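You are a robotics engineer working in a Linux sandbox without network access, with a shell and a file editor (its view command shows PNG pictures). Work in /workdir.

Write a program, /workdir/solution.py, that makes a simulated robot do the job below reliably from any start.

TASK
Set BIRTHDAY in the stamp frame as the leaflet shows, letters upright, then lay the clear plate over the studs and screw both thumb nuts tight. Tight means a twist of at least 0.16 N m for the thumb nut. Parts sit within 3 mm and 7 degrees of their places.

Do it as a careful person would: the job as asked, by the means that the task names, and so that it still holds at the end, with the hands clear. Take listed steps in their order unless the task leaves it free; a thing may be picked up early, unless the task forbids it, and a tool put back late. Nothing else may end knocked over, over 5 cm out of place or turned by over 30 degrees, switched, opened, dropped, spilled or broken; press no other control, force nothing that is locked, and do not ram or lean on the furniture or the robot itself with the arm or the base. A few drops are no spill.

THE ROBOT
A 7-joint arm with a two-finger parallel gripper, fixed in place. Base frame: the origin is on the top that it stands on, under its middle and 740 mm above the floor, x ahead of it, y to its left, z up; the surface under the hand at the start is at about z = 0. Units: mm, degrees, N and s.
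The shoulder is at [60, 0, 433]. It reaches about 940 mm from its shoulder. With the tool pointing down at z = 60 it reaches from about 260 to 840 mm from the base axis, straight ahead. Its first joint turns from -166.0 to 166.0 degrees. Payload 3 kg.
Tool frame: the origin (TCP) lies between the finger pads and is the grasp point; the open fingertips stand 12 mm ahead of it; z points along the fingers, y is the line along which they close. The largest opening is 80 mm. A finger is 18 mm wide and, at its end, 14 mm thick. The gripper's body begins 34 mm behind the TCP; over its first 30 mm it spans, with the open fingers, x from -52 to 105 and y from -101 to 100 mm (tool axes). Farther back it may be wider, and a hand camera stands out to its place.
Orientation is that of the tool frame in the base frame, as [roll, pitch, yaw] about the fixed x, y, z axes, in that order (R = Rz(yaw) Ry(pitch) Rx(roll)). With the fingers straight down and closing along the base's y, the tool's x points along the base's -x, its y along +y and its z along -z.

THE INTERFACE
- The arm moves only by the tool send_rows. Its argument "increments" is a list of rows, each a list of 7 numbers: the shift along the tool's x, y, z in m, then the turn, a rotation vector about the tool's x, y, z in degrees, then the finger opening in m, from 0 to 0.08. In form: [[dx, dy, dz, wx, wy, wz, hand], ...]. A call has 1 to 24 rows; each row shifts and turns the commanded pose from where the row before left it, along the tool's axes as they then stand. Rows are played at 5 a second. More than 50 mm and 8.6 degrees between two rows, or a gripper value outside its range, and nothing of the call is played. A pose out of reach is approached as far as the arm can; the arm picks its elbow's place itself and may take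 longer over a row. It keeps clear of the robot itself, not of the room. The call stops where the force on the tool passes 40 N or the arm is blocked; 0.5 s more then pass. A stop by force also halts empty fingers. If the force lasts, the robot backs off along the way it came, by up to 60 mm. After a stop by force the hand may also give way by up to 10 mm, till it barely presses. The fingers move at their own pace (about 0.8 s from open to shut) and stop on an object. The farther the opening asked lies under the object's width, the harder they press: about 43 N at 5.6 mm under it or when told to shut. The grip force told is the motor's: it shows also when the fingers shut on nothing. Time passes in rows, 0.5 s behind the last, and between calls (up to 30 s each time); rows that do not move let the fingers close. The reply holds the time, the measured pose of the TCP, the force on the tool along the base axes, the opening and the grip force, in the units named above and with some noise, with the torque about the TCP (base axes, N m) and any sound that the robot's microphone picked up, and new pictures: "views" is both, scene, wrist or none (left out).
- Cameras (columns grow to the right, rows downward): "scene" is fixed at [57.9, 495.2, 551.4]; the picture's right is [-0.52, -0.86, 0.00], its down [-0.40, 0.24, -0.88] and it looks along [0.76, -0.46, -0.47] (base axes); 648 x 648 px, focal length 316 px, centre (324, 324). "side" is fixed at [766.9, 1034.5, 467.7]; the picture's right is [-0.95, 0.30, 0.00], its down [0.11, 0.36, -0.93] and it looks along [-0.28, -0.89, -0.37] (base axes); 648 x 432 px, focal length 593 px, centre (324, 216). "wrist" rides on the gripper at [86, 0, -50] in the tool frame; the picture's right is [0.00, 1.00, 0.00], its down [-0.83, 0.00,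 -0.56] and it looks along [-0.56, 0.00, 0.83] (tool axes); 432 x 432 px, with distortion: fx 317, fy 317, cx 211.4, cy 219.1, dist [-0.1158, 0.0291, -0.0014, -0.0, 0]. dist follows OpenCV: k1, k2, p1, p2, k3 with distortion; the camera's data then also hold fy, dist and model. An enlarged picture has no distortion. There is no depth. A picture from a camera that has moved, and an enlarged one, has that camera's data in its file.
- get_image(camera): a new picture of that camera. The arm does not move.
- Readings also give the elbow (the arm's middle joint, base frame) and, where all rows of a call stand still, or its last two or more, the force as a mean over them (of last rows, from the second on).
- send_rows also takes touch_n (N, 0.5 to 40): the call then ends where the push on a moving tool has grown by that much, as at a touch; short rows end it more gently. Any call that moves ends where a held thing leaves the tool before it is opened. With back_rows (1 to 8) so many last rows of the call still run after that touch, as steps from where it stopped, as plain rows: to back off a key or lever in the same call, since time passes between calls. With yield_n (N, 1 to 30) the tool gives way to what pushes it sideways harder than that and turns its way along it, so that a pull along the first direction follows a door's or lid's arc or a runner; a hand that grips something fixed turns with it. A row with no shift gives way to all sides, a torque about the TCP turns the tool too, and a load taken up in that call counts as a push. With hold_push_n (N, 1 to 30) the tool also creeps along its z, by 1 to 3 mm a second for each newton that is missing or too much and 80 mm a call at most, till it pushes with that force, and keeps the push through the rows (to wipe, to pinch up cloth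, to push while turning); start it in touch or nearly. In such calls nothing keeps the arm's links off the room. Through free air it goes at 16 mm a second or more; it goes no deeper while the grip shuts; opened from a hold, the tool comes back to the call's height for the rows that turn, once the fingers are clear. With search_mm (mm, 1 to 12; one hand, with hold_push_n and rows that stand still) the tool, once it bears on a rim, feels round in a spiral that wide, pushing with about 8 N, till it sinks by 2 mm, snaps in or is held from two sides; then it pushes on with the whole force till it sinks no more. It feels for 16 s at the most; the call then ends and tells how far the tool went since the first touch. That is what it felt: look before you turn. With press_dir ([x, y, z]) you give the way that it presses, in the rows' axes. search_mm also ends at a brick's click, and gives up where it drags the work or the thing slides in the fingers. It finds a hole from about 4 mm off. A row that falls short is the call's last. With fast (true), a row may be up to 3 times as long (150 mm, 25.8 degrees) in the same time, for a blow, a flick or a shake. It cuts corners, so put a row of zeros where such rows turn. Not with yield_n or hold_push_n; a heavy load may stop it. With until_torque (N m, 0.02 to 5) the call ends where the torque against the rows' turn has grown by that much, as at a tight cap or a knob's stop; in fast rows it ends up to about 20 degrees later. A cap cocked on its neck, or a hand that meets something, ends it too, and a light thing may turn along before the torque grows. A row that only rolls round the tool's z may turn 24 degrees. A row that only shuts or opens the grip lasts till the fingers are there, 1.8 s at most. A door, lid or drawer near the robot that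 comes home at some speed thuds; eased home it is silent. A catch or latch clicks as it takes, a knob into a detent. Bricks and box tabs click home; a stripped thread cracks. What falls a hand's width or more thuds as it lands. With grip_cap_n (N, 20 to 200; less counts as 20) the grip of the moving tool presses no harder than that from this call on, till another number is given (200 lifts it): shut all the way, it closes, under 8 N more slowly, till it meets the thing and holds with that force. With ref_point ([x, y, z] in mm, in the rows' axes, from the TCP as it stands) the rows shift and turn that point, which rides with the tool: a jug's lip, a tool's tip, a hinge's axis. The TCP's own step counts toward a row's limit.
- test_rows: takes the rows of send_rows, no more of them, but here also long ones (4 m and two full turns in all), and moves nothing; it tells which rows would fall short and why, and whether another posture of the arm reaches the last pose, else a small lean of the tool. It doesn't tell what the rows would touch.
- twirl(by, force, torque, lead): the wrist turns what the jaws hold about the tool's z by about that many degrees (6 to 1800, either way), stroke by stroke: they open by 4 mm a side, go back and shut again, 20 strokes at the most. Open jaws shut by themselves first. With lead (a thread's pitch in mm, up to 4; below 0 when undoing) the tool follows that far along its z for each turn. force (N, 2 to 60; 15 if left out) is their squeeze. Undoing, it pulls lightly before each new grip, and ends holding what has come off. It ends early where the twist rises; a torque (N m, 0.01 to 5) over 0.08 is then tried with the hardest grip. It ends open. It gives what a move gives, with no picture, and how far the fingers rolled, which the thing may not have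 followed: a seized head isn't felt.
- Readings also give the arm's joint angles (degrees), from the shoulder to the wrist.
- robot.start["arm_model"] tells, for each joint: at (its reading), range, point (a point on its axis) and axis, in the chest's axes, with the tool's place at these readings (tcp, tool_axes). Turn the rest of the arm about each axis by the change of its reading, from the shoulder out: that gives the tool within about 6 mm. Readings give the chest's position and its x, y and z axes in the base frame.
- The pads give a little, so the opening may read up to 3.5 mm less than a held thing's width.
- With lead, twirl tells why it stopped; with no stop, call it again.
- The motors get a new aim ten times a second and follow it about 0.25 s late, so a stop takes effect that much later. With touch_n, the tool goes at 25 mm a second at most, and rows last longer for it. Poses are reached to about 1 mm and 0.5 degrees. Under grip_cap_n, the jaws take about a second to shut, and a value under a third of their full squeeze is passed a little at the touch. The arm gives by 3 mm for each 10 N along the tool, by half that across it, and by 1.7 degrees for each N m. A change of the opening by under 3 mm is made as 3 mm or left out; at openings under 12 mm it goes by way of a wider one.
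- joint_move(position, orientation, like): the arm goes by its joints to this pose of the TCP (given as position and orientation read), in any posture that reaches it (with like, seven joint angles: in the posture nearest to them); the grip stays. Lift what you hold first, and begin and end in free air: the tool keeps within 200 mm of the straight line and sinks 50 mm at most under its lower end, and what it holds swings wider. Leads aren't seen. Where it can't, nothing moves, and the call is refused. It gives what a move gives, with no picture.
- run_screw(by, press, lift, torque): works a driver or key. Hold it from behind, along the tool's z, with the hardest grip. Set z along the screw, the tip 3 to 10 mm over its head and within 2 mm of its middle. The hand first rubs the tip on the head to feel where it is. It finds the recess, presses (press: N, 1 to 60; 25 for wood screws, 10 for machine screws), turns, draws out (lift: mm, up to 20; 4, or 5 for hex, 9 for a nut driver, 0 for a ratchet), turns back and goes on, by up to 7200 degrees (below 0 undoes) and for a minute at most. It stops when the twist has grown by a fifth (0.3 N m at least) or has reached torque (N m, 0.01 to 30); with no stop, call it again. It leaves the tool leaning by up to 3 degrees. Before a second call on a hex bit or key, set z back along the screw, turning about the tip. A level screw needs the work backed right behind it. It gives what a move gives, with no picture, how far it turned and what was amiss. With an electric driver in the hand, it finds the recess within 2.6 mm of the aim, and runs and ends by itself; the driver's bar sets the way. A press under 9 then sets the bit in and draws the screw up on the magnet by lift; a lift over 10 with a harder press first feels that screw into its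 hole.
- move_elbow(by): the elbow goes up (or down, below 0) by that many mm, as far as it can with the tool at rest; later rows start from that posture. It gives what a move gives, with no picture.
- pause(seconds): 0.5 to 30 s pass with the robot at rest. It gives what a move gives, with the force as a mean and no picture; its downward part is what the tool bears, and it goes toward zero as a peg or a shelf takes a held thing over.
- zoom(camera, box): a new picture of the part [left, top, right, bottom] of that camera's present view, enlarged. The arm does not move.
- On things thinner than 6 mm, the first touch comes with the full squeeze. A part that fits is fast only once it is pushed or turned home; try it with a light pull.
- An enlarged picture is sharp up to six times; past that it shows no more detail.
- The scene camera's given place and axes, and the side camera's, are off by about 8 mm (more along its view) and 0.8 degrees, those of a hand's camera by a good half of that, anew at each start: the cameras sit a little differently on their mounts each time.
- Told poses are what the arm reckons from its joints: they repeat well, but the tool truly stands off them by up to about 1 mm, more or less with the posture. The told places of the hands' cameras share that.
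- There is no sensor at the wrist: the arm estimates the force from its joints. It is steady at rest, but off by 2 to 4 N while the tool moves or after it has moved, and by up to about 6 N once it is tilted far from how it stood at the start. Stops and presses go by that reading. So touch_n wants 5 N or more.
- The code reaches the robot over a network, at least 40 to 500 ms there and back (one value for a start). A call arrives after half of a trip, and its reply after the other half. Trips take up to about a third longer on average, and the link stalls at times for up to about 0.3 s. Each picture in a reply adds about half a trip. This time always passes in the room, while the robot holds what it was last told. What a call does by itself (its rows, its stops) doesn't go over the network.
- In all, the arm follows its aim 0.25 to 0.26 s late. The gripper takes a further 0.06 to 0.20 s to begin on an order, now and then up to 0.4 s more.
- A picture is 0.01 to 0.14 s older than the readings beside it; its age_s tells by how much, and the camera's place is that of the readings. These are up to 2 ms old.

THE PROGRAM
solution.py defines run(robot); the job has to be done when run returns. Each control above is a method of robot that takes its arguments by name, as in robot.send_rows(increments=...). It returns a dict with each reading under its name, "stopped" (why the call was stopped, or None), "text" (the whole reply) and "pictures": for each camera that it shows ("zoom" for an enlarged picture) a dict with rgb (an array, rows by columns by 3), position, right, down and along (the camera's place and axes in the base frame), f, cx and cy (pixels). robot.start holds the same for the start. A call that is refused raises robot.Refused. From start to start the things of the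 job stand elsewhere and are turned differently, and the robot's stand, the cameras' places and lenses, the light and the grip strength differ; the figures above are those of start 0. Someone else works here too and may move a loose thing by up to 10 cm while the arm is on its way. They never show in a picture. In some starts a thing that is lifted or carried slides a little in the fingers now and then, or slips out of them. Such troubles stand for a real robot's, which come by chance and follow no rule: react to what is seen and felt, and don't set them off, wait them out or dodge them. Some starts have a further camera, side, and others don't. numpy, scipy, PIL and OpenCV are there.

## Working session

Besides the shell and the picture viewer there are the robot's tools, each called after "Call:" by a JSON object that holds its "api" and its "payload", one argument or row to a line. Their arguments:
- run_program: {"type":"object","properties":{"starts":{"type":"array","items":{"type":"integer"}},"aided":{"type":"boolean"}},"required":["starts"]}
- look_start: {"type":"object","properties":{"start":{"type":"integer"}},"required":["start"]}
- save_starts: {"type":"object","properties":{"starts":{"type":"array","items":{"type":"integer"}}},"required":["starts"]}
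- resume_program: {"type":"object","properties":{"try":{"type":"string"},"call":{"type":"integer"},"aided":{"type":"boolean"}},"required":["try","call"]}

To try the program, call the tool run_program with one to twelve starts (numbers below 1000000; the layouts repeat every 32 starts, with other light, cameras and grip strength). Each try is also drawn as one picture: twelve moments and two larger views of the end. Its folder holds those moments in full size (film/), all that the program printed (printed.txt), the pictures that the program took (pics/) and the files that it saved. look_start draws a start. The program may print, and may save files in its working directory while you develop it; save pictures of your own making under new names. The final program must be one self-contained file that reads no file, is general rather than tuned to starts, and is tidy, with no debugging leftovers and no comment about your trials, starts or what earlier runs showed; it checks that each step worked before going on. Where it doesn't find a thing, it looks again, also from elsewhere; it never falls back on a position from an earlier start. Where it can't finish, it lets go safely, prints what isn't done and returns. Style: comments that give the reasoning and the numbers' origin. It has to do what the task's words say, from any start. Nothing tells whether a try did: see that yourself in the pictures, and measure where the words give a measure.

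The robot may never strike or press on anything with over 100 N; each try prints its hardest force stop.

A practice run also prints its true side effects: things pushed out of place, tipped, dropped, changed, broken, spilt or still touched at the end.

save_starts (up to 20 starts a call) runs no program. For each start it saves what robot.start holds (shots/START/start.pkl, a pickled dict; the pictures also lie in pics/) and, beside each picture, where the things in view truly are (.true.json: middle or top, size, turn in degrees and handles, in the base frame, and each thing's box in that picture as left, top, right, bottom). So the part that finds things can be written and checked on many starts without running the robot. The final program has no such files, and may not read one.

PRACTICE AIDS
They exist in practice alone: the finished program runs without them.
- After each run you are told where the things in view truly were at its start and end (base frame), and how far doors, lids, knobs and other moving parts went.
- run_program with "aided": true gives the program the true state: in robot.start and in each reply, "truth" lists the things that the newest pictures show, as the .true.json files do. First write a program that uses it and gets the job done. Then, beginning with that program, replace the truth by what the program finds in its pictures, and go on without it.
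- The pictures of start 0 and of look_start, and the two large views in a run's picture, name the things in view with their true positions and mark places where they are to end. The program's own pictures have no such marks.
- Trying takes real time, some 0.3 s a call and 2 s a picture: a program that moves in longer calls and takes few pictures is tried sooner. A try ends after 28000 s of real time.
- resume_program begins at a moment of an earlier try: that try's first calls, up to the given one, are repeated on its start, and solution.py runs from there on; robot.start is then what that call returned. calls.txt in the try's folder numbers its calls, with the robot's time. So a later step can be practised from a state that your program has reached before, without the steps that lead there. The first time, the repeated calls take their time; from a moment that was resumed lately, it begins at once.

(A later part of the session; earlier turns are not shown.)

```bash
cd /workdir/runs/004_start0; ls . pics film; cut -c1-400 printed.txt | grep -v '^joint\|^elbow\|^chest' | head -90; cat calls.txt | cut -c1-200
```

```text
.:
calls.txt
film
film.png
pics
printed.txt
solution.py

film:
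00_0s.png
01_0s.png
02_6s.png
03_6s.png
04_6s.png
05_11s.png
06_11s.png
07_16s.png
08_16s.png
09_16s.png
10_17s.png
11_17s.png

pics:
000_scene.json
000_scene.png
000_side.json
000_side.png
000_wrist.json
000_wrist.png
001_zoom.json
001_zoom.png
002_zoom.json
002_zoom.png
003_zoom.json
003_zoom.png
004_zoom.json
004_zoom.png
005_zoom.json
005_zoom.png
006_zoom.json
006_zoom.png
008_wrist.json
008_wrist.png
009_zoom.json
009_zoom.png
010_scene.json
010_scene.png
010_wrist.json
010_wrist.png
011_zoom.json
011_zoom.png
012_zoom.json
012_zoom.png
013_wrist.json
013_wrist.png
014_zoom.json
014_zoom.png
015_wrist.json
015_wrist.png
016_zoom.json
016_zoom.png
018_wrist.json
018_wrist.png
019_zoom.json
019_zoom.png
021_wrist.json
021_wrist.png
023_zoom.json
023_zoom.png
024_zoom.json
024_zoom.png
025_zoom.json
025_zoom.png
/workdir/runs/004_start0 ['.link', 'solution.py', 'printed.txt', 'pics'] True ['Refused', 'start']
[{'name': 'teal letter peg', 'centre': [847.0, 283.0, 17.0], 'size': [16.0, 22.0, 33.0], 'yaw': 136.0, 'tilt': 0, 'foot_top_z': [0.0, 33.0]}, {'name': 'red letter peg', 'centre': [853.0, 228.0, 17.0], 'size': [16.0, 22.0, 33.0], 'yaw': -176.0, 'tilt': 0, 'foot_top_z': [0.0, 33.0]}, {'name': 'pink letter peg', 'centre': [674.0, 459.0, 17.0], 'size': [16.0, 22.0, 33.0], 'yaw': 179.0, 'tilt': 0, 'foo
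zoom (432, 648, 3) {'position': array([ 766.9, 1034.5,  467.7]), 'right': array([-0.9549,  0.297 ,  0.    ]), 'down': array([ 0.1109,  0.3566, -0.9276]), 'along': array([-0.2755, -0.8858, -0.3735]), 'f': 1191.0, 'cx': 651.0, 'cy': 263.2, 'age_s': 0.067} ['stopped', 'text', '2.01 times; it has an f, cx and cy of its own', 'truth', 'pictures']
zoom (432, 648, 3) {'position': array([ 766.9, 1034.5,  467.7]), 'right': array([-0.9549,  0.297 ,  0.    ]), 'down': array([ 0.1109,  0.3566, -0.9276]), 'along': array([-0.2755, -0.8858, -0.3735]), 'f': 2327.8, 'cx': 1223.3, 'cy': 298.5, 'age_s': 0.052} ['stopped', 'text', '3.93 times; it has an f, cx and cy of its own', 'truth', 'pictures']
zoom (432, 648, 3) {'position': array([ 766.9, 1034.5,  467.7]), 'right': array([-0.9549,  0.297 ,  0.    ]), 'down': array([ 0.1109,  0.3566, -0.9276]), 'along': array([-0.2755, -0.8858, -0.3735]), 'f': 2327.8, 'cx': 869.9, 'cy': 337.7, 'age_s': 0.079} ['stopped', 'text', '3.93 times; it has an f, cx and cy of its own', 'truth', 'pictures']
zoom (432, 648, 3) {'position': array([ 766.9, 1034.5,  467.7]), 'right': array([-0.9549,  0.297 ,  0.    ]), 'down': array([ 0.1109,  0.3566, -0.9276]), 'along': array([-0.2755, -0.8858, -0.3735]), 'f': 2695.3, 'cx': 274.0, 'cy': 95.5, 'age_s': 0.059} ['stopped', 'text', '4.55 times; it has an f, cx and cy of its own', 'truth', 'pictures']
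zoom (432, 648, 3) {'position': array([ 766.9, 1034.5,  467.7]), 'right': array([-0.9549,  0.297 ,  0.    ]), 'down': array([ 0.1109,  0.3566, -0.9276]), 'along': array([-0.2755, -0.8858, -0.3735]), 'f': 3012.4, 'cx': 725.5, 'cy': 5.1, 'age_s': 0.04} ['stopped', 'text', '5.08 times; it has an f, cx and cy of its own', 'truth', 'pictures']
zoom (648, 648, 3) {'position': array([ 57.9, 495.2, 551.4]), 'right': array([-0.5167, -0.8562,  0.    ]), 'down': array([-0.3997,  0.2412, -0.8843]), 'along': array([ 0.7571, -0.4569, -0.4669]), 'f': 1704.2, 'cx': -32.4, 'cy': -194.4, 'age_s': 0.058} ['stopped', 'text', '5.40 times; it has an f, cx and cy of its own', 'truth', 'pictures']
goal [ 450. -100.  300.] clock: 2.3
position: [449.4, -100.1, 299.8]
orientation: [-179.9, 0.2, -180.0]
wrist_force: [2.1, -0.2, -0.7]
moment: [0.11, 0.17, -0.07]
finger_gap: 80.1
finger_force: 0.1
goal [444.  83. 200.] clock: 4.3
position: [444.5, 84.1, 200.9]
orientation: [-179.9, -0.4, 135.0]
wrist_force: [1.4, -0.2, -0.2]
moment: [0.13, 0.18, 0.07]
finger_gap: 80.1
finger_force: 0.0
zoom (432, 432, 3) {'position': array([384.2, 145.2, 250.9]), 'right': array([ 0.7071,  0.7071, -0.0032]), 'down': array([ 0.5887, -0.5864,  0.5564]), 'along': array([ 0.3914, -0.3953, -0.831 ]), 'f': 398.6, 'cx': 203.7, 'cy': 270.2, 'age_s': 0.049} ['stopped', 'text', '1.26 times; it has an f, cx and cy of its own', 'truth', 'pictures']
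goal [444.  83. 100.] clock: 5.7
position: [443.9, 83.1, 99.7]
orientation: [180.0, 0.1, 135.1]
wrist_force: [2.3, -1.8, -0.7]
moment: [0.33, 0.29, 0.12]
finger_gap: 80.1
finger_force: 0.1
zoom (432, 432, 3) {'position': array([383.1, 144.1, 149. ]), 'right': array([ 0.7062,  0.708 , -0.0012]), 'down': array([ 0.5854, -0.583 ,  0.5635]), 'along': array([ 0.3982, -0.3986, -0.8262]), 'f': 398.6, 'cx': 203.7, 'cy': 270.2, 'age_s': 0.03} ['stopped', 'text', '1.26 times; it has an f, cx and cy of its own', 'truth', 'pictures']
zoom (432, 432, 3) {'position': array([383.2, 144.1, 149. ]), 'right': array([ 0.7063,  0.7079, -0.0011]), 'down': array([ 0.5853, -0.5831,  0.5635]), 'along': array([ 0.3982, -0.3986, -0.8262]), 'f': 897.4, 'cx': 205.4, 'cy': 285.6, 'age_s': 0.048} ['stopped', 'text', '2.83 times; it has an f, cx and cy of its own', 'truth', 'pictures']
goal [495. 340. 120.] clock: 8.3
position: [494.9, 339.4, 119.8]
orientation: [179.9, 0.0, -180.0]
wrist_force: [0.7, -0.2, -0.1]
moment: [0.06, 0.15, -0.12]
finger_gap: 80.1
finger_force: 0.1
zoom (432, 432, 3) {'position': array([410.2, 340.1, 169.4]), 'right': array([0.0025, 1.    , 0.0017]), 'down': array([ 0.8269, -0.003 ,  0.5623]), 'along': array([ 0.5623, -0.    , -0.8269]), 'f': 398.6, 'cx': 203.7, 'cy': 270.2, 'age_s': 0.025} ['stopped', 'text', '1.26 times; it has an f, cx and cy of its own', 'truth', 'pictures']
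goal [600.  88. 120.] clock: 10.6
position: [600.3, 87.4, 120.7]
orientation: [179.8, 0.1, 135.0]
wrist_force: [2.4, 0.7, -0.4]
moment: [0.03, 0.36, -0.07]
finger_gap: 80.1
finger_force: 0.0
zoom (432, 432, 3) {'position': array([539.5, 149. , 170.3]), 'right': array([0.7073, 0.707 , 0.0028]), 'down': array([ 0.5823, -0.5847,  0.5648]), 'along': array([ 0.4009, -0.3978, -0.8252]), 'f': 398.6, 'cx': 203.7, 'cy': 270.2, 'age_s': 0.026} ['stopped', 'text', '1.26 times; it has an f, cx and cy of its own', 'truth', 'pictures']
goal [488. -91.  80.] clock: 12.6
position: [486.7, -91.0, 80.6]
orientation: [-179.9, -0.1, 134.9]
wrist_force: [2.7, 1.8, -1.1]
moment: [-0.29, 0.43, 0.01]
finger_gap: 80.1
finger_force: 0.2
zoom (432, 432, 3) {'position': array([426.6, -29.4, 130.2]), 'right': array([ 0.7105,  0.7037, -0.0043]), 'down': array([ 0.584 , -0.5861,  0.5615]), 'along': array([ 0.3926, -0.4014, -0.8275]), 'f': 897.4, 'cx': 205.4, 'cy': 285.6, 'age_s': 0.039} ['stopped', 'text', '2.83 times; it has an f, cx and cy of its own', 'truth', 'pictures']
goal [520. 200. 280.] clock: 15.2
position: [519.8, 200.9, 280.1]
orientation: [-179.6, 0.0, 134.7]
wrist_force: [2.4, -0.9, -1.3]
moment: [0.03, 0.25, 0.01]
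finger_gap: 80.1
finger_force: 0.1
goal [560. 170. 280.] clock: 16.2
position: [561.1, 170.7, 280.0]
orientation: [179.7, 15.0, 135.1]
wrist_force: [1.4, 0.2, -0.9]
moment: [0.16, 0.13, -0.11]
finger_gap: 80.1
finger_force: 0.0
zoom (432, 432, 3) {'position': array([493.4, 238.2, 305.3]), 'right': array([0.7059, 0.7083, 0.0042]), 'down': array([ 0.4602, -0.4631,  0.7575]), 'along': array([ 0.5385, -0.5327, -0.6529]), 'f': 286.8, 'cx': 211.0, 'cy': 218.1, 'age_s': 0.047} ['stopped', 'text', '0.90 times; it has an f, cx and cy of its own', 'truth', 'pictures']
zoom (432, 432, 3) {'position': array([493.4, 238.2, 305.3]), 'right': array([0.7057, 0.7085, 0.0042]), 'down': array([ 0.4603, -0.463 ,  0.7575]), 'along': array([ 0.5386, -0.5326, -0.6529]), 'f': 594.5, 'cx': 423.1, 'cy': 237.8, 'age_s': 0.031} ['stopped', 'text', '1.88 times; it has an f, cx and cy of its own', 'truth', 'pictures']
zoom (432, 432, 3) {'position': array([493.3, 238.1, 305.3]), 'right': array([0.7056, 0.7086, 0.0042]), 'down': array([ 0.4603, -0.463 ,  0.7575]), 'along': array([ 0.5387, -0.5326, -0.6528]), 'f': 590.7, 'cx': -8.7, 'cy': 237.7, 'age_s': 0.025} ['stopped', 'text', '1.86 times; it has an f, cx and cy of its own', 'truth', 'pictures']
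{'stopped': None, 'text': 'every row is in reach', 'every row is in reach': '', 'truth': [{'name': 'teal letter peg', 'centre': [847.0, 283.0, 17.0], 'size': [16.0, 22.0, 33.0], 'yaw': 136.0, 'tilt': 0, 'foot_top_z': [0.0, 33.0]}, {'name': 'red letter peg', 'centre': [853.0, 228.0, 17.0], 'size': [16.0, 22.0, 33.0], 'yaw': -176.0, 'tilt': 0, 'foot_top_z': [0.0, 33.0]}, {'name': 'pink letter peg', 
1 0.1 s zoom
2 0.3 s zoom
3 0.5 s zoom
4 0.7 s zoom
5 0.8 s zoom
6 1.0 s zoom
7 2.3 s send_rows
8 4.3 s send_rows
9 4.4 s zoom
10 5.7 s send_rows
11 5.9 s zoom
12 6.1 s zoom
13 8.3 s send_rows
14 8.5 s zoom
15 10.6 s send_rows
16 10.7 s zoom
17 12.6 s send_rows
18 12.8 s zoom
19 15.2 s send_rows
20 16.2 s send_rows
21 16.4 s zoom
22 16.5 s zoom
23 16.7 s zoom
24 16.9 s test_rows
```

```bash
cd /workdir; cat > mont.py <<'E'
import sys,cv2,numpy as np
def mont(files,out,cols=3,size=600,labels=None):
    ims=[]
    for i,f in enumerate(files):
        im=cv2.imread(f) if isinstance(f,str) else f
        s=size/max(im.shape[:2]); im=cv2.resize(im,None,fx=s,fy=s,interpolation=cv2.INTER_CUBIC if s>1 else cv2.INTER_AREA)
        c=np.zeros((size,size,3),np.uint8); c[:im.shape[0],:im.shape[1]]=im[:size,:size]
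        l=labels[i] if labels else (f.split('/')[-1][:-4] if isinstance(f,str) else str(i))
        cv2.putText(c,l,(4,16),0,0.5,(0,0,255),1); ims.append(c)
    while len(ims)%cols: ims.append(np.zeros((size,size,3),np.uint8))
    cv2.imwrite(out,np.vstack([np.hstack(ims[i:i+cols]) for i in range(0,len(ims),cols)]))
if __name__=='__main__':
    mont(sys.argv[4:],sys.argv[1],int(sys.argv[2]),int(sys.argv[3]))
E
P=runs/004_start0/pics; python3 mont.py pics/a.jpg 3 640 $P/00[1-6]_zoom.png; python3 mont.py pics/b.jpg 3 600 $P/{009,011,012,014,016,019,023,024,025}_zoom.png
```

```text
(no output)
```

View /workdir/pics/a.jpg

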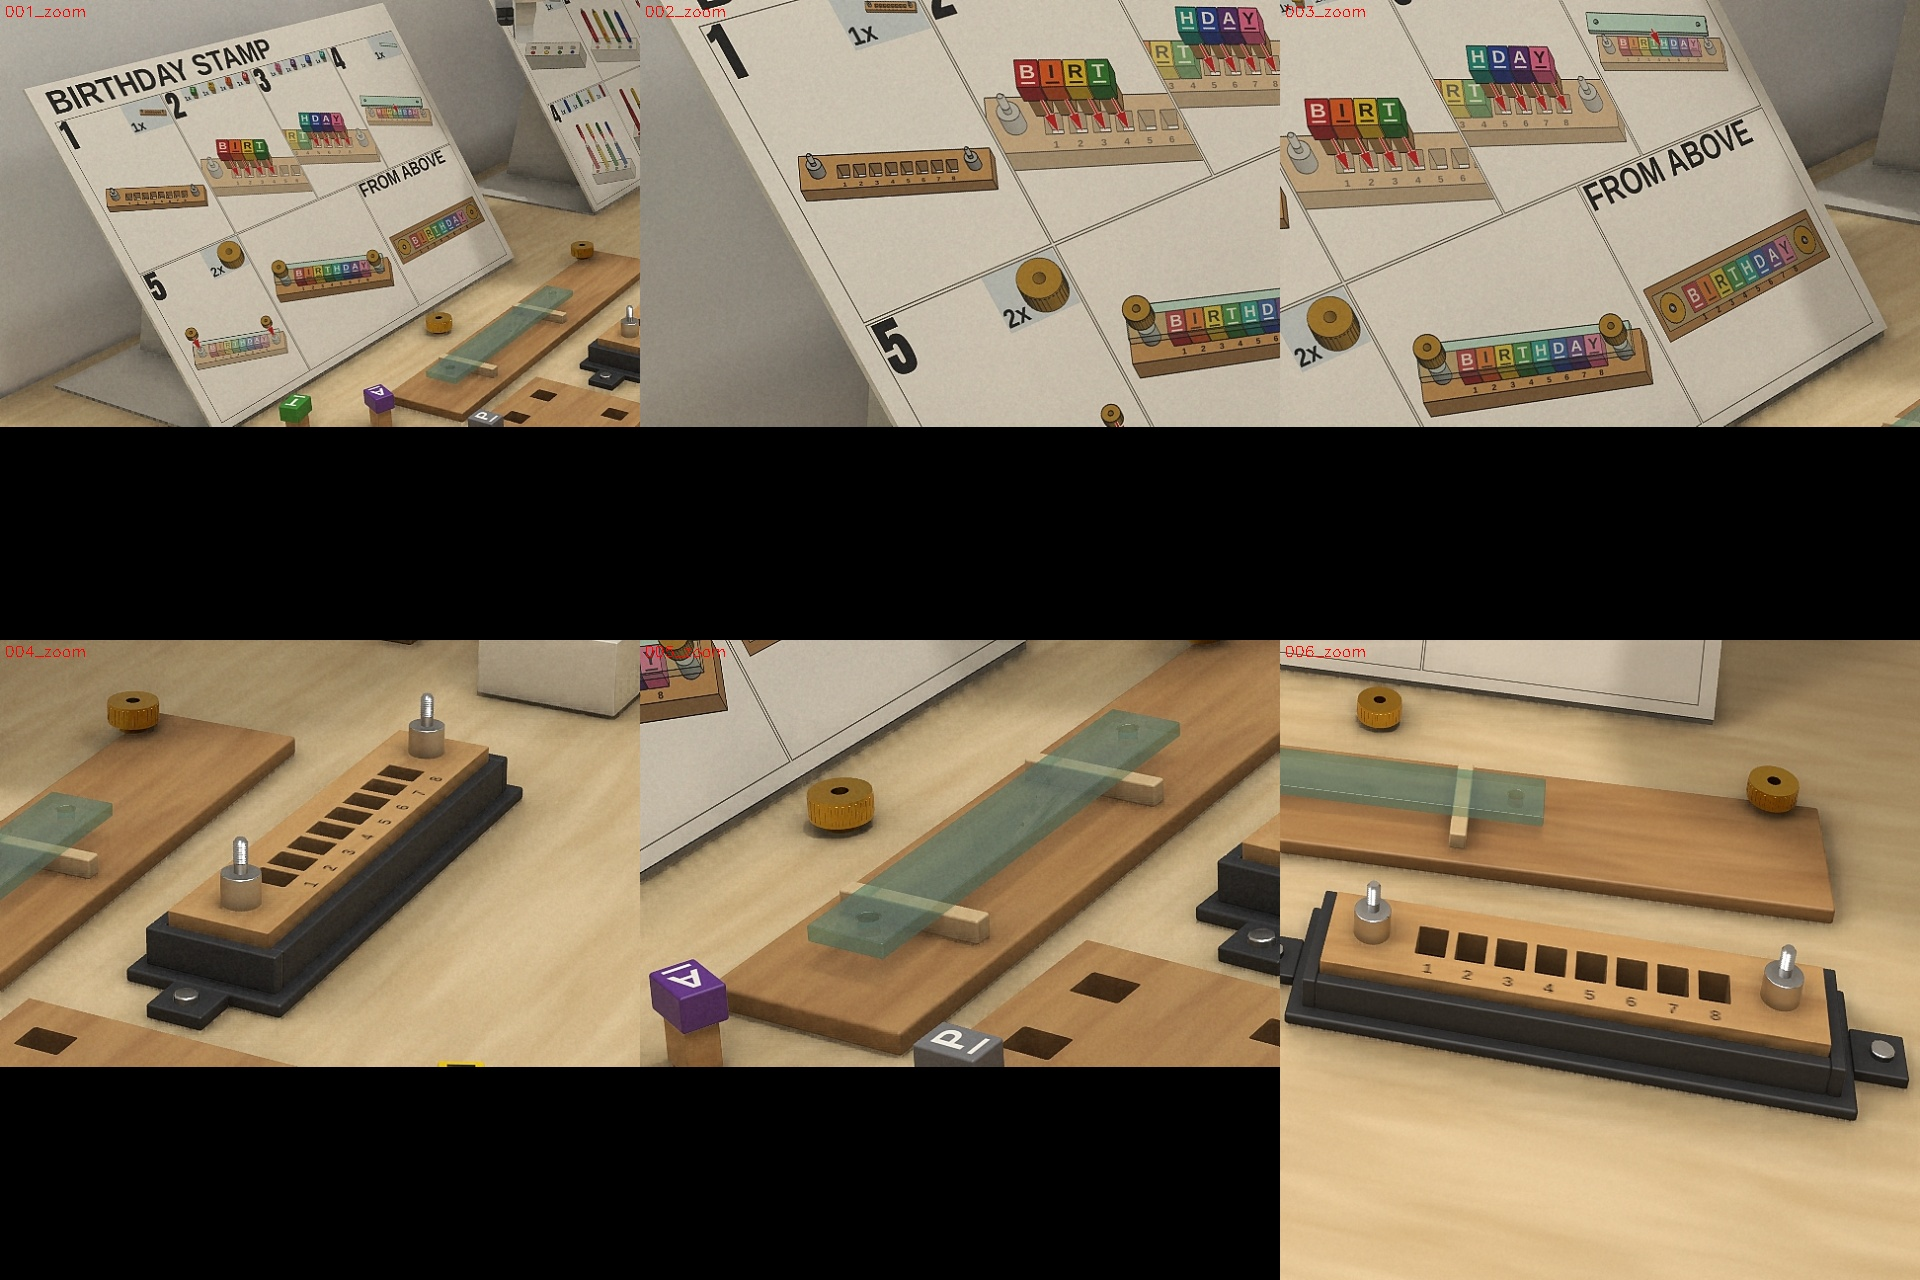

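View /workdir/pics/b.jpg

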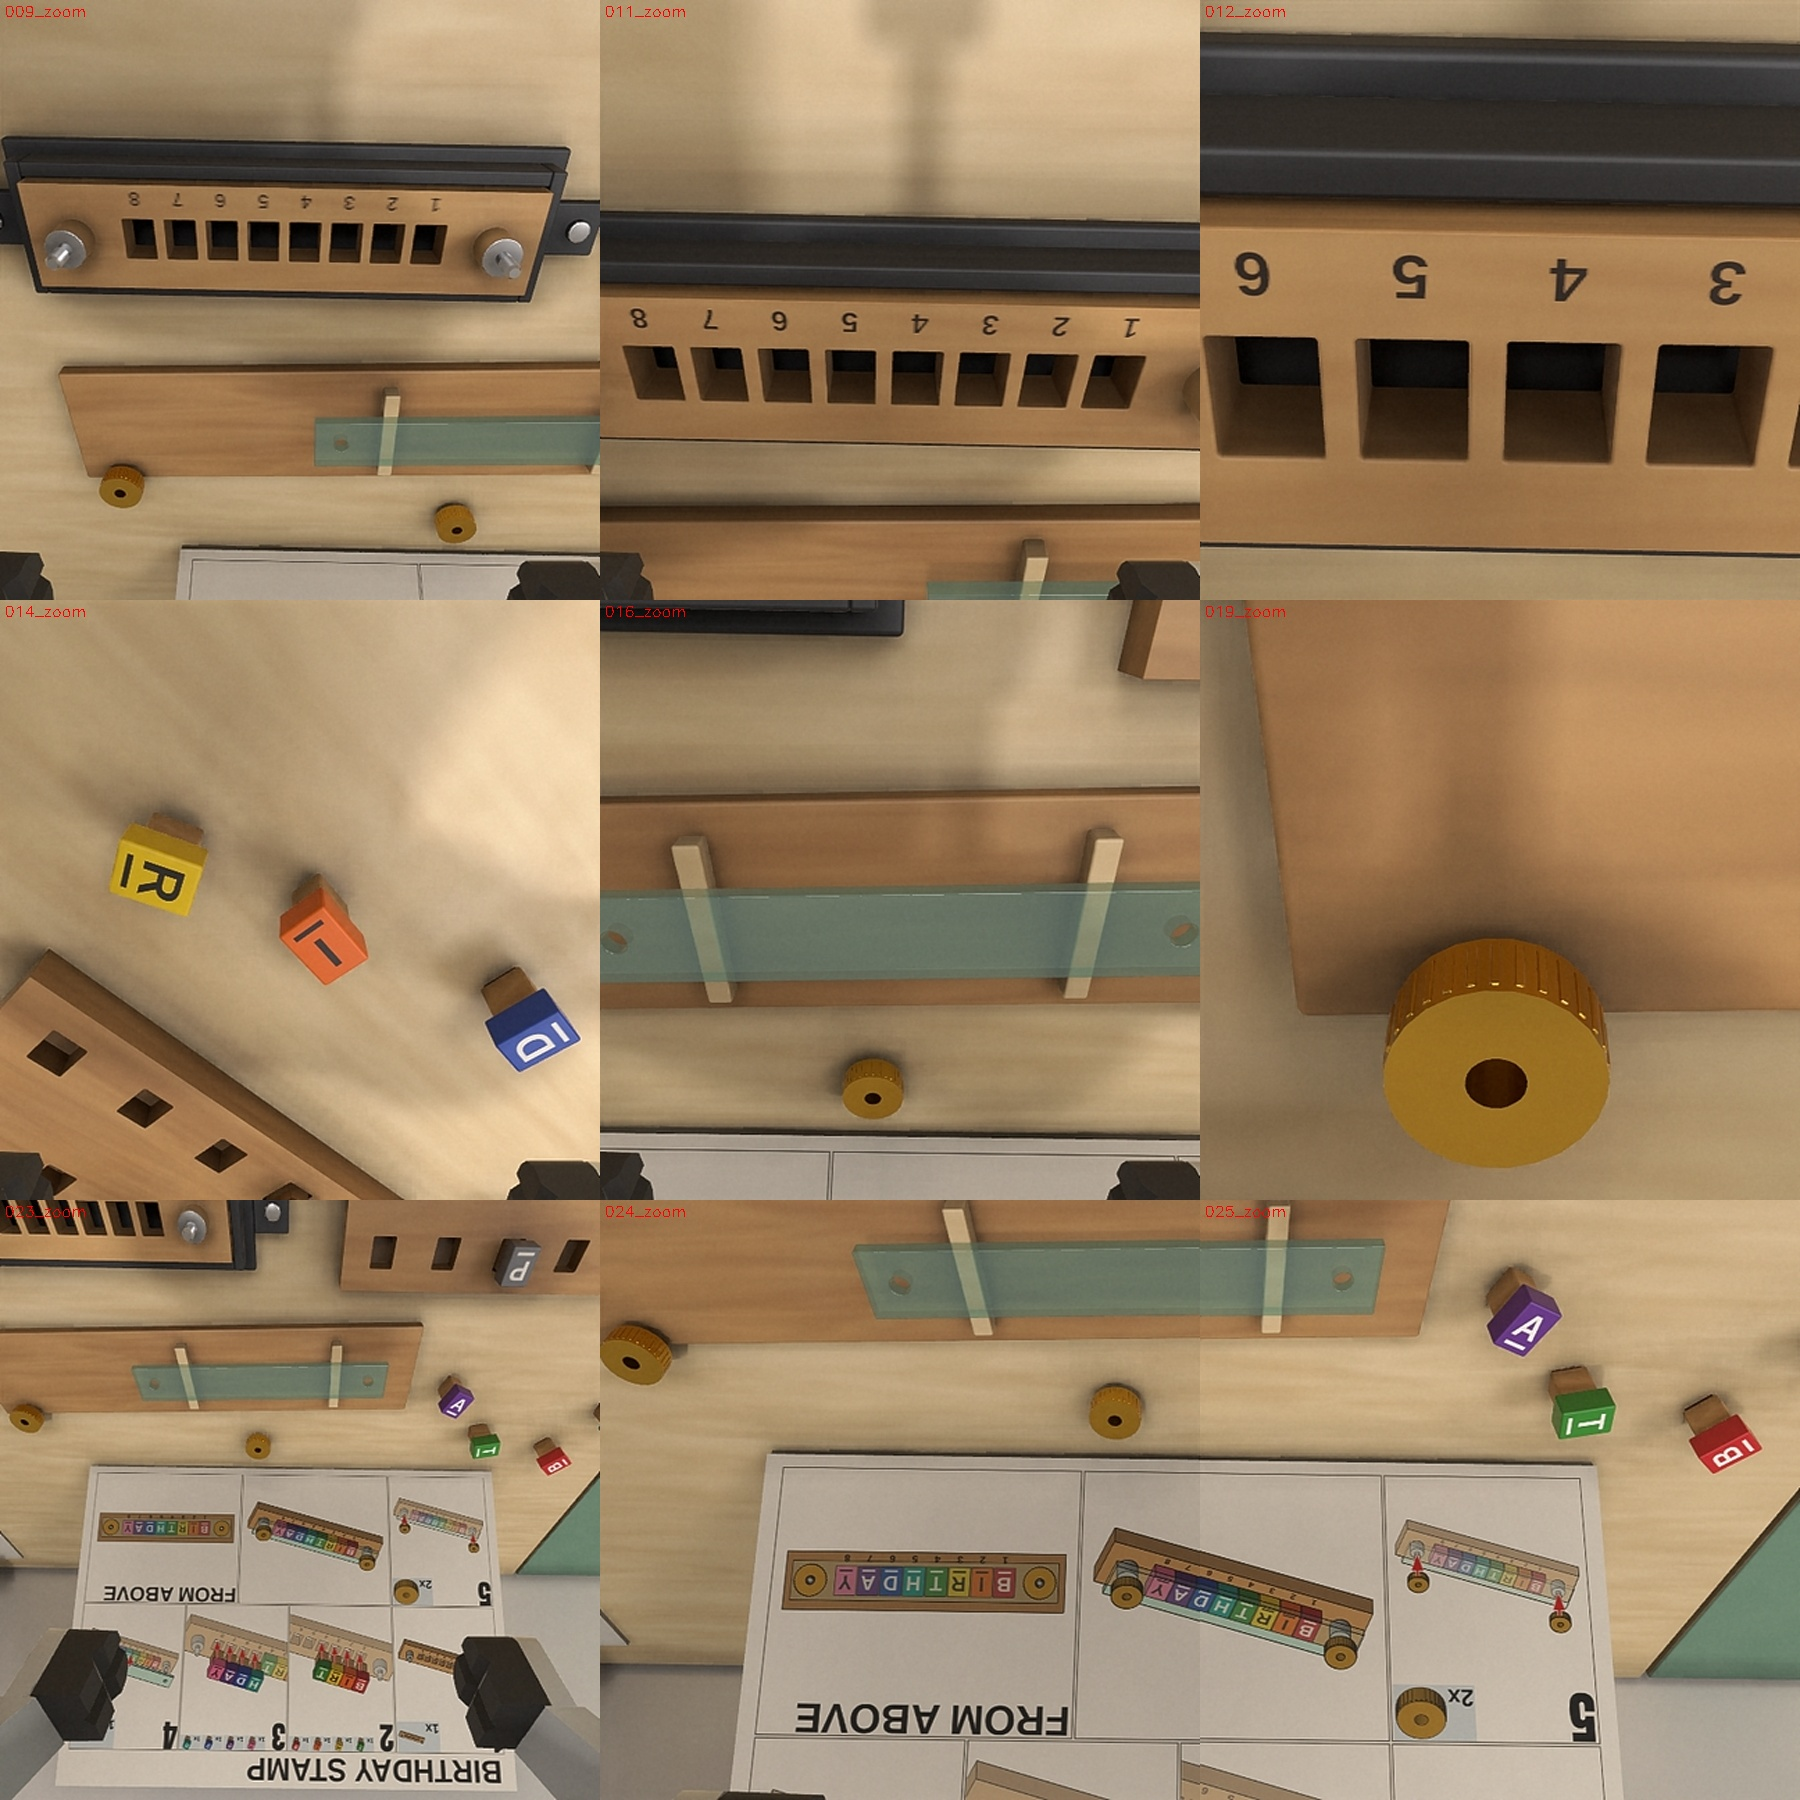

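```bash
cd /workdir; cat > truth.py <<'E'
import json,pickle,glob,numpy as np
def things(s):
    T={}
    for f in glob.glob(f'/workdir/shots/{s%32}/pics/*.true.json'):
        for t in json.load(open(f))['things']:
            T[(t['name'],tuple(t['centre']))]=t
    return list(T.values())
def frame(s):
    T={t['name']:t for t in things(s)}
    if 'stamp frame' in T: t=T['stamp frame']; return np.array(t['centre'][:2]),t['yaw'],True
    if 'letter rack' in T:
        t=T['letter rack']; a=np.radians(round(t['yaw']/45)*45); u=np.array([np.cos(a),np.sin(a)]); v=np.array([-u[1],u[0]])
        return np.array(t['centre'][:2])+280*u+15*v,np.degrees(a),False
    return None,None,False
E
python3 - <<'E'
import sys; sys.path.insert(0,'/workdir')
from truth import *
import cv2
img=np.full((1000,1300,3),255,np.uint8)
def P(x,y): return (int(750+x),int(480-y))
for s in range(32):
    c,yaw,ex=frame(s)
    st=pickle.load(open(f'/workdir/shots/{s}/start.pkl','rb'))
    if c is None: print(s,'?',st['chest position']); continue
    a=np.radians(yaw); u=np.array([np.cos(a),np.sin(a)]); v=np.array([-u[1],u[0]]); M=np.array([u,v])
    sh=np.array(st['arm_model']['point'][0][:2])
    o=f"{s} {'' if ex else '~'} chest {st['chest position'][2]} sh {sh} base_in_frame {np.round(M@(sh-c))} studs r {np.linalg.norm(c-87*u-sh):.0f} {np.linalg.norm(c+87*u-sh):.0f} hand {np.round(M@(np.array(st['position'][:2])-c))}"
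    cv2.circle(img,P(*(M@(sh-c))),8,(0,0,0),2)
    for t in things(s):
        q=M@(np.array(t['centre'][:2])-c); n=t['name']
        if 'peg' in n: cv2.circle(img,P(*q),5,(0,0,255) if n[:4] not in('grey','brow') else (128,128,128),-1)
        elif 'nut' in n: cv2.circle(img,P(*q),7,(0,180,220),-1)
        else:
            b=cv2.boxPoints((P(*q),tuple(t['size'][:2]),-(t['yaw']-yaw))); cv2.polylines(img,[b.astype(int)],True,(200,100,0),1)
            if 'leaflet' in n: o+=f" {n[:5]} {np.round(q)} {t['yaw']-yaw:.0f}"
    print(o)
cv2.imwrite('/workdir/pics/lay.png',img)
E
```

```text
0  chest 433.0 sh [60.  0.] base_in_frame [ 330. -213.] studs r 468 323 hand [103. 236.] birth [-144.  320.] 0
1  chest 433.0 sh [60.  0.] base_in_frame [ 280. -163.] studs r 401 252 hand [-88. 159.] birth [-169.  317.] -1
2  chest 433.0 sh [60.  0.] base_in_frame [ 323. -145.] studs r 435 277 hand [-12. 243.] birth [-46. 276.] 0
3 ~ chest 433.1 sh [60.  0.] base_in_frame [-685.    3.] studs r 598 772 hand [-207.  227.] birth [-136.  283.] 0
4  chest 432.9 sh [60.  0.] base_in_frame [-635.  -48.] studs r 550 724 hand [-168.  101.] birth [-87. 320.] 0
5 ? [0.2, -0.1, 433.0]
6  chest 433.2 sh [60.  0.] base_in_frame [-785.  -98.] studs r 705 877 hand [-288. -157.]
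7  chest 433.0 sh [60.  0.] base_in_frame [ 330. -213.] studs r 468 323 hand [-155.  -70.]
8 ~ chest 433.0 sh [60.  0.] base_in_frame [-685.    3.] studs r 598 772 hand [-337. -236.]
9  chest 432.9 sh [60.  0.] base_in_frame [ 373. -145.] studs r 482 321 hand [ -44. -264.]
10  chest 433.2 sh [60.  0.] base_in_frame [-735.  -47.] studs r 649 823 hand [-333.   31.]
11 ~ chest 432.9 sh [60.  0.] base_in_frame [-618. -105.] studs r 541 713 hand [-243.  110.] birth [-118.  311.] -3
12  chest 432.8 sh [60.  0.] base_in_frame [ 180. -247.] studs r 364 264 hand [ 41. 128.] birth [-42. 288.] -1
13 ~ chest 433.1 sh [60.  0.] base_in_frame [-786.    3.] studs r 699 873 hand [-366. -268.]
14  chest 433.1 sh [60.  0.] base_in_frame [-685.    2.] studs r 598 772 hand [-252.    2.]
15 ~ chest 433.1 sh [60.  0.] base_in_frame [-684. -197.] studs r 629 796 hand [-460.  157.]
16  chest 433.1 sh [60.  0.] base_in_frame [ 380. -163.] studs r 495 335 hand [28. 58.] birth [-156.  293.] 2
17  chest 433.0 sh [60.  0.] base_in_frame [-768. -155.] studs r 698 869 hand [-321.  -92.]
18 ~ chest 433.3 sh [60.  0.] base_in_frame [-835.  -48.] studs r 750 923 hand [-499. -237.]
19 ~ chest 432.9 sh [60.  0.] base_in_frame [-717. -105.] studs r 639 811 hand [-302. -342.]
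20 ? [-0.0, -0.0, 433.1]
21 ? [-0.0, 0.0, 433.3]
22  chest 433.0 sh [60.  0.] base_in_frame [ 273. -195.] studs r 409 269 hand [134. 205.] birth [-153.  307.] 1
23 ~ chest 433.0 sh [60.  0.] base_in_frame [-718. -105.] studs r 640 812 hand [-384.  283.] birth [-69. 295.] 1
24  chest 433.3 sh [60.  0.] base_in_frame [ 330. -213.] studs r 468 323 hand [147. 174.] birth [-147.  283.] 2
25 ~ chest 432.9 sh [60.  0.] base_in_frame [-685.  -98.] studs r 606 778 hand [-297.  115.] birth [-82. 289.] -2
26  chest 433.1 sh [60.  0.] base_in_frame [ 373. -145.] studs r 482 321 hand [117. 130.] birth [-97. 316.] 0
27  chest 433.0 sh [60.  0.] base_in_frame [ 273. -195.] studs r 409 269 hand [-243.  -75.]
28 ~ chest 432.9 sh [60.  0.] base_in_frame [-717. -105.] studs r 639 811 hand [-459.  252.] birth [-195.  279.] 1
29 ~ chest 432.9 sh [60.  0.] base_in_frame [-786.    3.] studs r 699 873 hand [-346.  159.] birth [-49. 298.] -6
30  chest 433.1 sh [60.  0.] base_in_frame [ 323. -145.] studs r 435 277 hand [ 80. 299.] birth [-32. 314.] -1
31 ~ chest 433.0 sh [60.  0.] base_in_frame [ 273. -195.] studs r 409 269 hand [-275. -158.]
```

View /workdir/pics/lay.png

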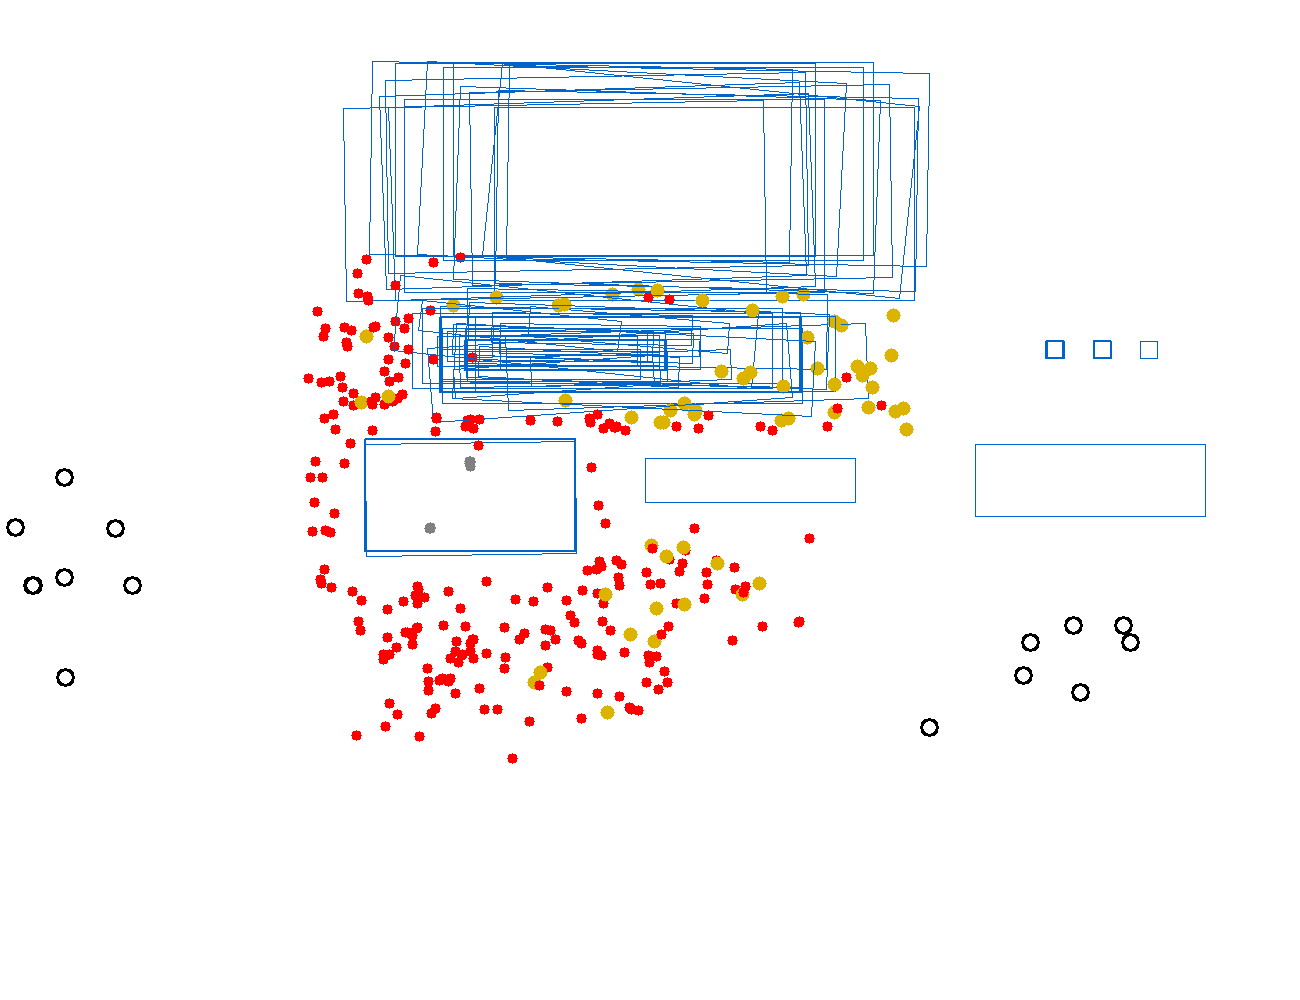

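```bash
cd /workdir; cat > lib.py <<'E'
import numpy as np, pickle
from scipy.spatial.transform import Rotation as Rot
np.set_printoptions(precision=2,suppress=True,linewidth=160)
def pose(r): return np.array(r['position'],float), Rot.from_euler('xyz',r['orientation'],degrees=True).as_matrix()
def down(yaw): return Rot.from_euler('xyz',[180,0,180+yaw],degrees=True).as_matrix()
def rot(ax,a): return Rot.from_euler(ax,a,degrees=True).as_matrix()
def short(r):
    ex=[l for l in r['text'].split('\n') if l.split(':')[0] not in('clock','position','orientation','wrist_force','moment','finger_gap','finger_force','joint angles','elbow','chest position','chest axes')]
    return f"t{r['clock']} p{r['position']} o{r['orientation']} F{r['wrist_force']} M{r['moment']} g{r['finger_gap']}/{r['finger_force']} stop={r['stopped']} {ex or ''}"
class A:
    def __init__(s,robot): s.robot=robot; s.r=robot.start; s.g=robot.start['finger_gap']; s.truth={}; s.note(robot.start); s.log=[]
    def note(s,r):
        for t in r.get('truth',[]): s.truth[t['name']]=t
    def took(s,r,tag=''):
        s.r=r; s.note(r); print(tag,short(r)); return r
    def rows(s,rows,**k):
        return s.took(s.robot.send_rows(increments=[[float(x) for x in r] for r in rows],**k),'rows')
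    def go(s,p,R,g=None,step=40,still=0,**k):
        if g is not None: s.g=g
        p0,R0=pose(s.r); p=np.array(p,float)
        rv=Rot.from_matrix(R0.T@R).as_rotvec(degrees=True)
        n=int(max(1,np.ceil(np.linalg.norm(p-p0)/step),np.ceil(np.linalg.norm(rv)/8)))
        rows=[];Rc=R0
        for i in range(n):
            rows.append(list(Rc.T@(p-p0)/n/1000)+list(rv/n)+[s.g/1000]); Rc=Rc@Rot.from_rotvec(rv/n,degrees=True).as_matrix()
        rows+=[[0]*6+[s.g/1000]]*still
        for i in range(0,len(rows),24):
            r=s.robot.send_rows(increments=[[float(x) for x in r] for r in rows[i:i+24]],**k)
            if r['stopped']: break
        return s.took(r,f'go {p}')
    def grip(s,g,**k):
        s.g=g; return s.rows([[0]*6+[g/1000]],**k)
    def zoom(s,c,b):
        r=s.robot.zoom(camera=c,box=[int(x) for x in b]); s.note(r); return r['pictures']['zoom']
    def zoom_at(s,cam,p,half):
        c=s.robot.start['pictures'][cam]
        if cam=='wrist':
            p0,R0=pose(s.robot.start); p1,R1=pose(s.r); p=p0+R0@R1.T@(np.array(p)-p1)
        d=np.array(p)-c['position']; z=d@c['along']; x,y=d@c['right']/z,d@c['down']/z
        k=1-0.1158*(x*x+y*y)+0.0291*(x*x+y*y)**2 if cam=='wrist' else 1
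        u,v=c['cx']+c['f']*x*k,c['cy']+c['f']*y*k; h=max(half*c['f']/z,8)
        H,W=c['rgb'].shape[:2]
        return s.zoom(cam,[max(0,u-h),max(0,v-h),min(W,u+h),min(H,v+h)])
E
cat > solution.py <<'E'
import sys; sys.path.insert(0,'/workdir')
from lib import *
def run(robot):
    a=A(robot)
    a.go([450,-100,300],down(0))
    for i in range(2): a.rows([[0]*6+[0.08]])
    a.took(robot.pause(seconds=2))
    for d in [0.2,0.2,0.2,0.5,0.5,-0.2,-0.2,-0.5,-1]: a.rows([[0,d/1000,0,0,0,0,0.08]])
    # gripper shape
    for yaw in (-17,73):
        a.go([450,300,300],down(yaw),still=2)
        a.zoom_at('side',[450,300,360],120)
    a.go([450,300,300],down(-17),g=22,still=2); a.zoom_at('side',[450,300,310],40)
    a.go([450,300,300],down(-107),g=22,still=2); a.zoom_at('side',[450,300,310],40); a.zoom_at('side',[450,300,360],120)
    a.go([450,300,300],down(45),g=70)
    c=np.array([444,83.]); R=down(45)
    a.go([444,83,100],R,still=2,views='wrist')
    a.go([444,83,37],R,step=10,touch_n=8)
    a.zoom_at('side',[444,83,30],120)
    a.grip(0,grip_cap_n=30)
    a.go([444,83,62],R,step=4,touch_n=15)
    a.zoom_at('side',[444,83,30],120)
    a.zoom_at('scene',[444,83,30],130)
    print(a.truth['stamp frame'])
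    a.go([444,83,37],R,step=4,touch_n=8)
    a.grip(70)
    a.go([444,83,100],R)
E
```

```text
(no output)
```

Call:
{"api": "run_program", "payload": {
  "starts": [0],
  "aided": true
}}

```text
start 0: the program crashed; ended at 0 s after 1 calls; force stops 0; side effects: none; picture: runs/005_start0/film.png
truly, at the start (base frame, mm): teal letter peg middle [847.0, 283.0, 17.0], turned 136.0 degrees; red letter peg middle [853.0, 228.0, 17.0], turned -176.0 degrees; pink letter peg middle [674.0, 459.0, 17.0], turned 179.0 degrees; green letter peg middle [790.0, 189.0, 17.0], turned -31.0 degrees; purple letter peg middle [727.0, 193.0, 17.0], turned 21.0 degrees; yellow letter peg middle [475.0, 306.0, 17.0], turned -20.0 degrees; orange letter peg middle [495.0, 351.0, 17.0], turned -50.0 degrees; blue letter peg middle [530.0, 421.0, 17.0], turned -137.0 degrees; clear clamp plate middle [606.0, 88.0, 21.0], turned -133.0 degrees; thumb nut middle [488.0, -91.0, 16.0], turned -128.0 degrees; thumb nut middle [657.0, 27.0, 7.0], turned 111.0 degrees; birthday stamp leaflet middle [772.0, -41.0, 133.0], turned -135.0 degrees; green brush head middle [320.0, -225.0, 34.0], turned 45.0 degrees; clamp board middle [568.0, 48.0, 9.0], turned -133.0 degrees; stamp frame middle [444.0, 83.0, 34.0], turned -135.0 degrees; red brush head middle [286.0, -258.0, 34.0], turned 45.0 degrees
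truly, at the end (base frame, mm): teal letter peg middle [847.0, 283.0, 17.0], turned 136.0 degrees; red letter peg middle [853.0, 228.0, 17.0], turned -176.0 degrees; pink letter peg middle [674.0, 459.0, 17.0], turned 179.0 degrees; green letter peg middle [790.0, 189.0, 17.0], turned -31.0 degrees; purple letter peg middle [727.0, 193.0, 17.0], turned 21.0 degrees; yellow letter peg middle [475.0, 306.0, 17.0], turned -20.0 degrees; orange letter peg middle [495.0, 351.0, 17.0], turned -50.0 degrees; blue letter peg middle [530.0, 421.0, 17.0], turned -137.0 degrees; clear clamp plate middle [606.0, 88.0, 21.0], turned -133.0 degrees; thumb nut middle [488.0, -91.0, 16.0], turned -128.0 degrees; thumb nut middle [657.0, 27.0, 7.0], turned 111.0 degrees; birthday stamp leaflet middle [772.0, -41.0, 133.0], turned -135.0 degrees; green brush head middle [320.0, -225.0, 34.0], turned 45.0 degrees; clamp board middle [568.0, 48.0, 9.0], turned -133.0 degrees; stamp frame middle [444.0, 83.0, 34.0], turned -135.0 degrees; red brush head middle [286.0, -258.0, 34.0], turned 45.0 degrees
Traceback (most recent call last):
  File "solution.py", line 5, in run
    a.go([450,-100,300],down(0))
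    ~~~~^^^^^^^^^^^^^^^^^^^^^^^^
  File "/workdir/lib.py", line 28, in go
    r=s.robot.send_rows(increments=[[float(x) for x in r] for r in rows[i:i+24]],**k)
Refused: 0.08009999999999999 is not a number from 0 to 0.08
```

```bash
cd /workdir; sed -i "s/s.g=robot.start\['finger_gap'\]/s.g=min(80,robot.start['finger_gap'])/" lib.py
```

```text
(no output)
```

Call:
{"api": "run_program", "payload": {
  "starts": [0],
  "aided": true
}}

```text
start 0: the program ran to its end; ended at 48 s after 33 calls; force stops 0; side effects: none; picture: runs/006_start0/film.png
truly, at the start (base frame, mm): teal letter peg middle [847.0, 283.0, 17.0], turned 136.0 degrees; red letter peg middle [853.0, 228.0, 17.0], turned -176.0 degrees; pink letter peg middle [674.0, 459.0, 17.0], turned 179.0 degrees; green letter peg middle [790.0, 189.0, 17.0], turned -31.0 degrees; purple letter peg middle [727.0, 193.0, 17.0], turned 21.0 degrees; yellow letter peg middle [475.0, 306.0, 17.0], turned -20.0 degrees; orange letter peg middle [495.0, 351.0, 17.0], turned -50.0 degrees; blue letter peg middle [530.0, 421.0, 17.0], turned -137.0 degrees; clear clamp plate middle [606.0, 88.0, 21.0], turned -133.0 degrees; thumb nut middle [488.0, -91.0, 16.0], turned -128.0 degrees; thumb nut middle [657.0, 27.0, 7.0], turned 111.0 degrees; birthday stamp leaflet middle [772.0, -41.0, 133.0], turned -135.0 degrees; green brush head middle [320.0, -225.0, 34.0], turned 45.0 degrees; clamp board middle [568.0, 48.0, 9.0], turned -133.0 degrees; stamp frame middle [444.0, 83.0, 34.0], turned -135.0 degrees; red brush head middle [286.0, -258.0, 34.0], turned 45.0 degrees
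truly, at the end (base frame, mm): teal letter peg middle [847.0, 283.0, 17.0], turned 136.0 degrees; red letter peg middle [853.0, 228.0, 17.0], turned -176.0 degrees; pink letter peg middle [674.0, 459.0, 17.0], turned 179.0 degrees; green letter peg middle [790.0, 189.0, 17.0], turned -31.0 degrees; purple letter peg middle [727.0, 193.0, 17.0], turned 21.0 degrees; yellow letter peg middle [475.0, 306.0, 17.0], turned -20.0 degrees; orange letter peg middle [495.0, 351.0, 17.0], turned -50.0 degrees; blue letter peg middle [530.0, 421.0, 17.0], turned -137.0 degrees; clear clamp plate middle [606.0, 88.0, 21.0], turned -133.0 degrees; thumb nut middle [488.0, -91.0, 16.0], turned -128.0 degrees; thumb nut middle [657.0, 27.0, 7.0], turned 111.0 degrees; stamp frame middle [444.0, 83.0, 34.0], turned -135.0 degrees; clamp board middle [568.0, 48.0, 9.0], turned -133.0 degrees; grey letter peg middle [654.0, 268.0, 23.0], turned -135.0 degrees; letter rack middle [631.0, 292.0, 9.0], turned -135.0 degrees; brown letter peg middle [636.0, 343.0, 23.0], turned -135.0 degrees
50. 300. 300.] t23.2 p[450.0, 299.0, 300.0] o[180.0, 0.4, 162.9] F[0.3, 0.7, -1.0] M[0.07, 0.18, 0.0] g22.4/0.1 stop=None ['mean force: [0.68, 0.66, -1.07]', "joints allow a turn about the tool's z of: [60.0, -300.0]"]
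go [450. 300. 300.] t29.3 p[450.2, 300.8, 300.2] o[-179.6, -0.1, 73.2] F[1.0, -0.3, -0.8] M[-0.04, 0.23, 0.01] g22.4/0.0 stop=None ['mean force: [1.04, -0.45, -0.85]', "joints allow a turn about the tool's z of: [10.0, -350.0]"]
go [450. 300. 300.] t34.1 p[450.0, 300.4, 299.9] o[-179.9, 0.0, -134.9] F[1.5, 1.3, -1.6] M[-0.16, 0.17, 0.03] g70.0/0.0 stop=None ["joints allow a turn about the tool's z of: [160.0, -200.0]"]
go [444.  83. 100.] t36.7 p[443.3, 83.0, 100.1] o[-179.9, 0.0, -135.2] F[1.8, 1.7, -0.8] M[0.12, 0.24, -0.09] g70.0/0.0 stop=None ['mean force: [2.1, 1.29, -1.25]', "joints allow a turn about the tool's z of: [200.0, -230.0]"]
go [444.  83.  37.] t39.9 p[444.3, 82.6, 36.9] o[-179.9, 0.0, -135.2] F[0.8, 0.1, 0.6] M[0.01, 0.15, 0.11] g70.0/0.1 stop=None ["joints allow a turn about the tool's z of: [210.0, -240.0]"]
rows t41.9 p[444.2, 82.8, 36.9] o[-179.8, 0.0, -135.2] F[-0.5, 0.1, 2.1] M[0.07, 0.02, 0.18] g43.4/28.0 stop=None ['mean force: [0.63, 0.17, 0.8]', "joints allow a turn about the tool's z of: [210.0, -240.0]"]
go [444.  83.  62.] t43.9 p[444.4, 82.6, 62.5] o[-179.9, 0.1, -134.7] F[1.1, 2.1, -2.1] M[-0.2, -0.01, -0.09] g43.4/28.1 stop=None ["joints allow a turn about the tool's z of: [210.0, -230.0]"]
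{'name': 'stamp frame', 'centre': [444.0, 83.0, 59.0], 'size': [210.0, 44.0, 43.0], 'yaw': -135.0, 'tilt': 0, 'foot_top_z': [37.0, 81.0]}
go [444.  83.  37.] t46.1 p[444.1, 83.1, 46.5] o[179.6, -0.1, -134.8] F[-0.1, 0.9, -2.3] M[-0.04, -0.01, -0.1] g43.4/27.9 stop=stopped in row 6: the force on the tool changed by as much as was asked; the commanded pose now lies on the row's line, as far along as the tool got ["joints allow a turn about the tool's z of: [210.0, -230.0]", "stopped in row 6: the force on the tool changed by as much as was asked; the commanded pose now lies on the row's line, as far along as the tool got"]
rows t47.3 p[444.1, 83.1, 46.5] o[179.6, -0.1, -134.8] F[0.5, -0.3, -1.4] M[-0.01, 0.01, -0.08] g70.3/0.1 stop=None ['mean force: [0.34, -0.02, -1.57]', "joints allow a turn about the tool's z of: [210.0, -230.0]"]
go [444.  83. 100.] t48.3 p[443.6, 82.9, 100.3] o[-180.0, 0.0, -135.3] F[2.7, -0.3, -3.0] M[0.11, 0.31, 0.06] g70.3/0.1 stop=None ["joints allow a turn about the tool's z of: [200.0, -230.0]"]
```

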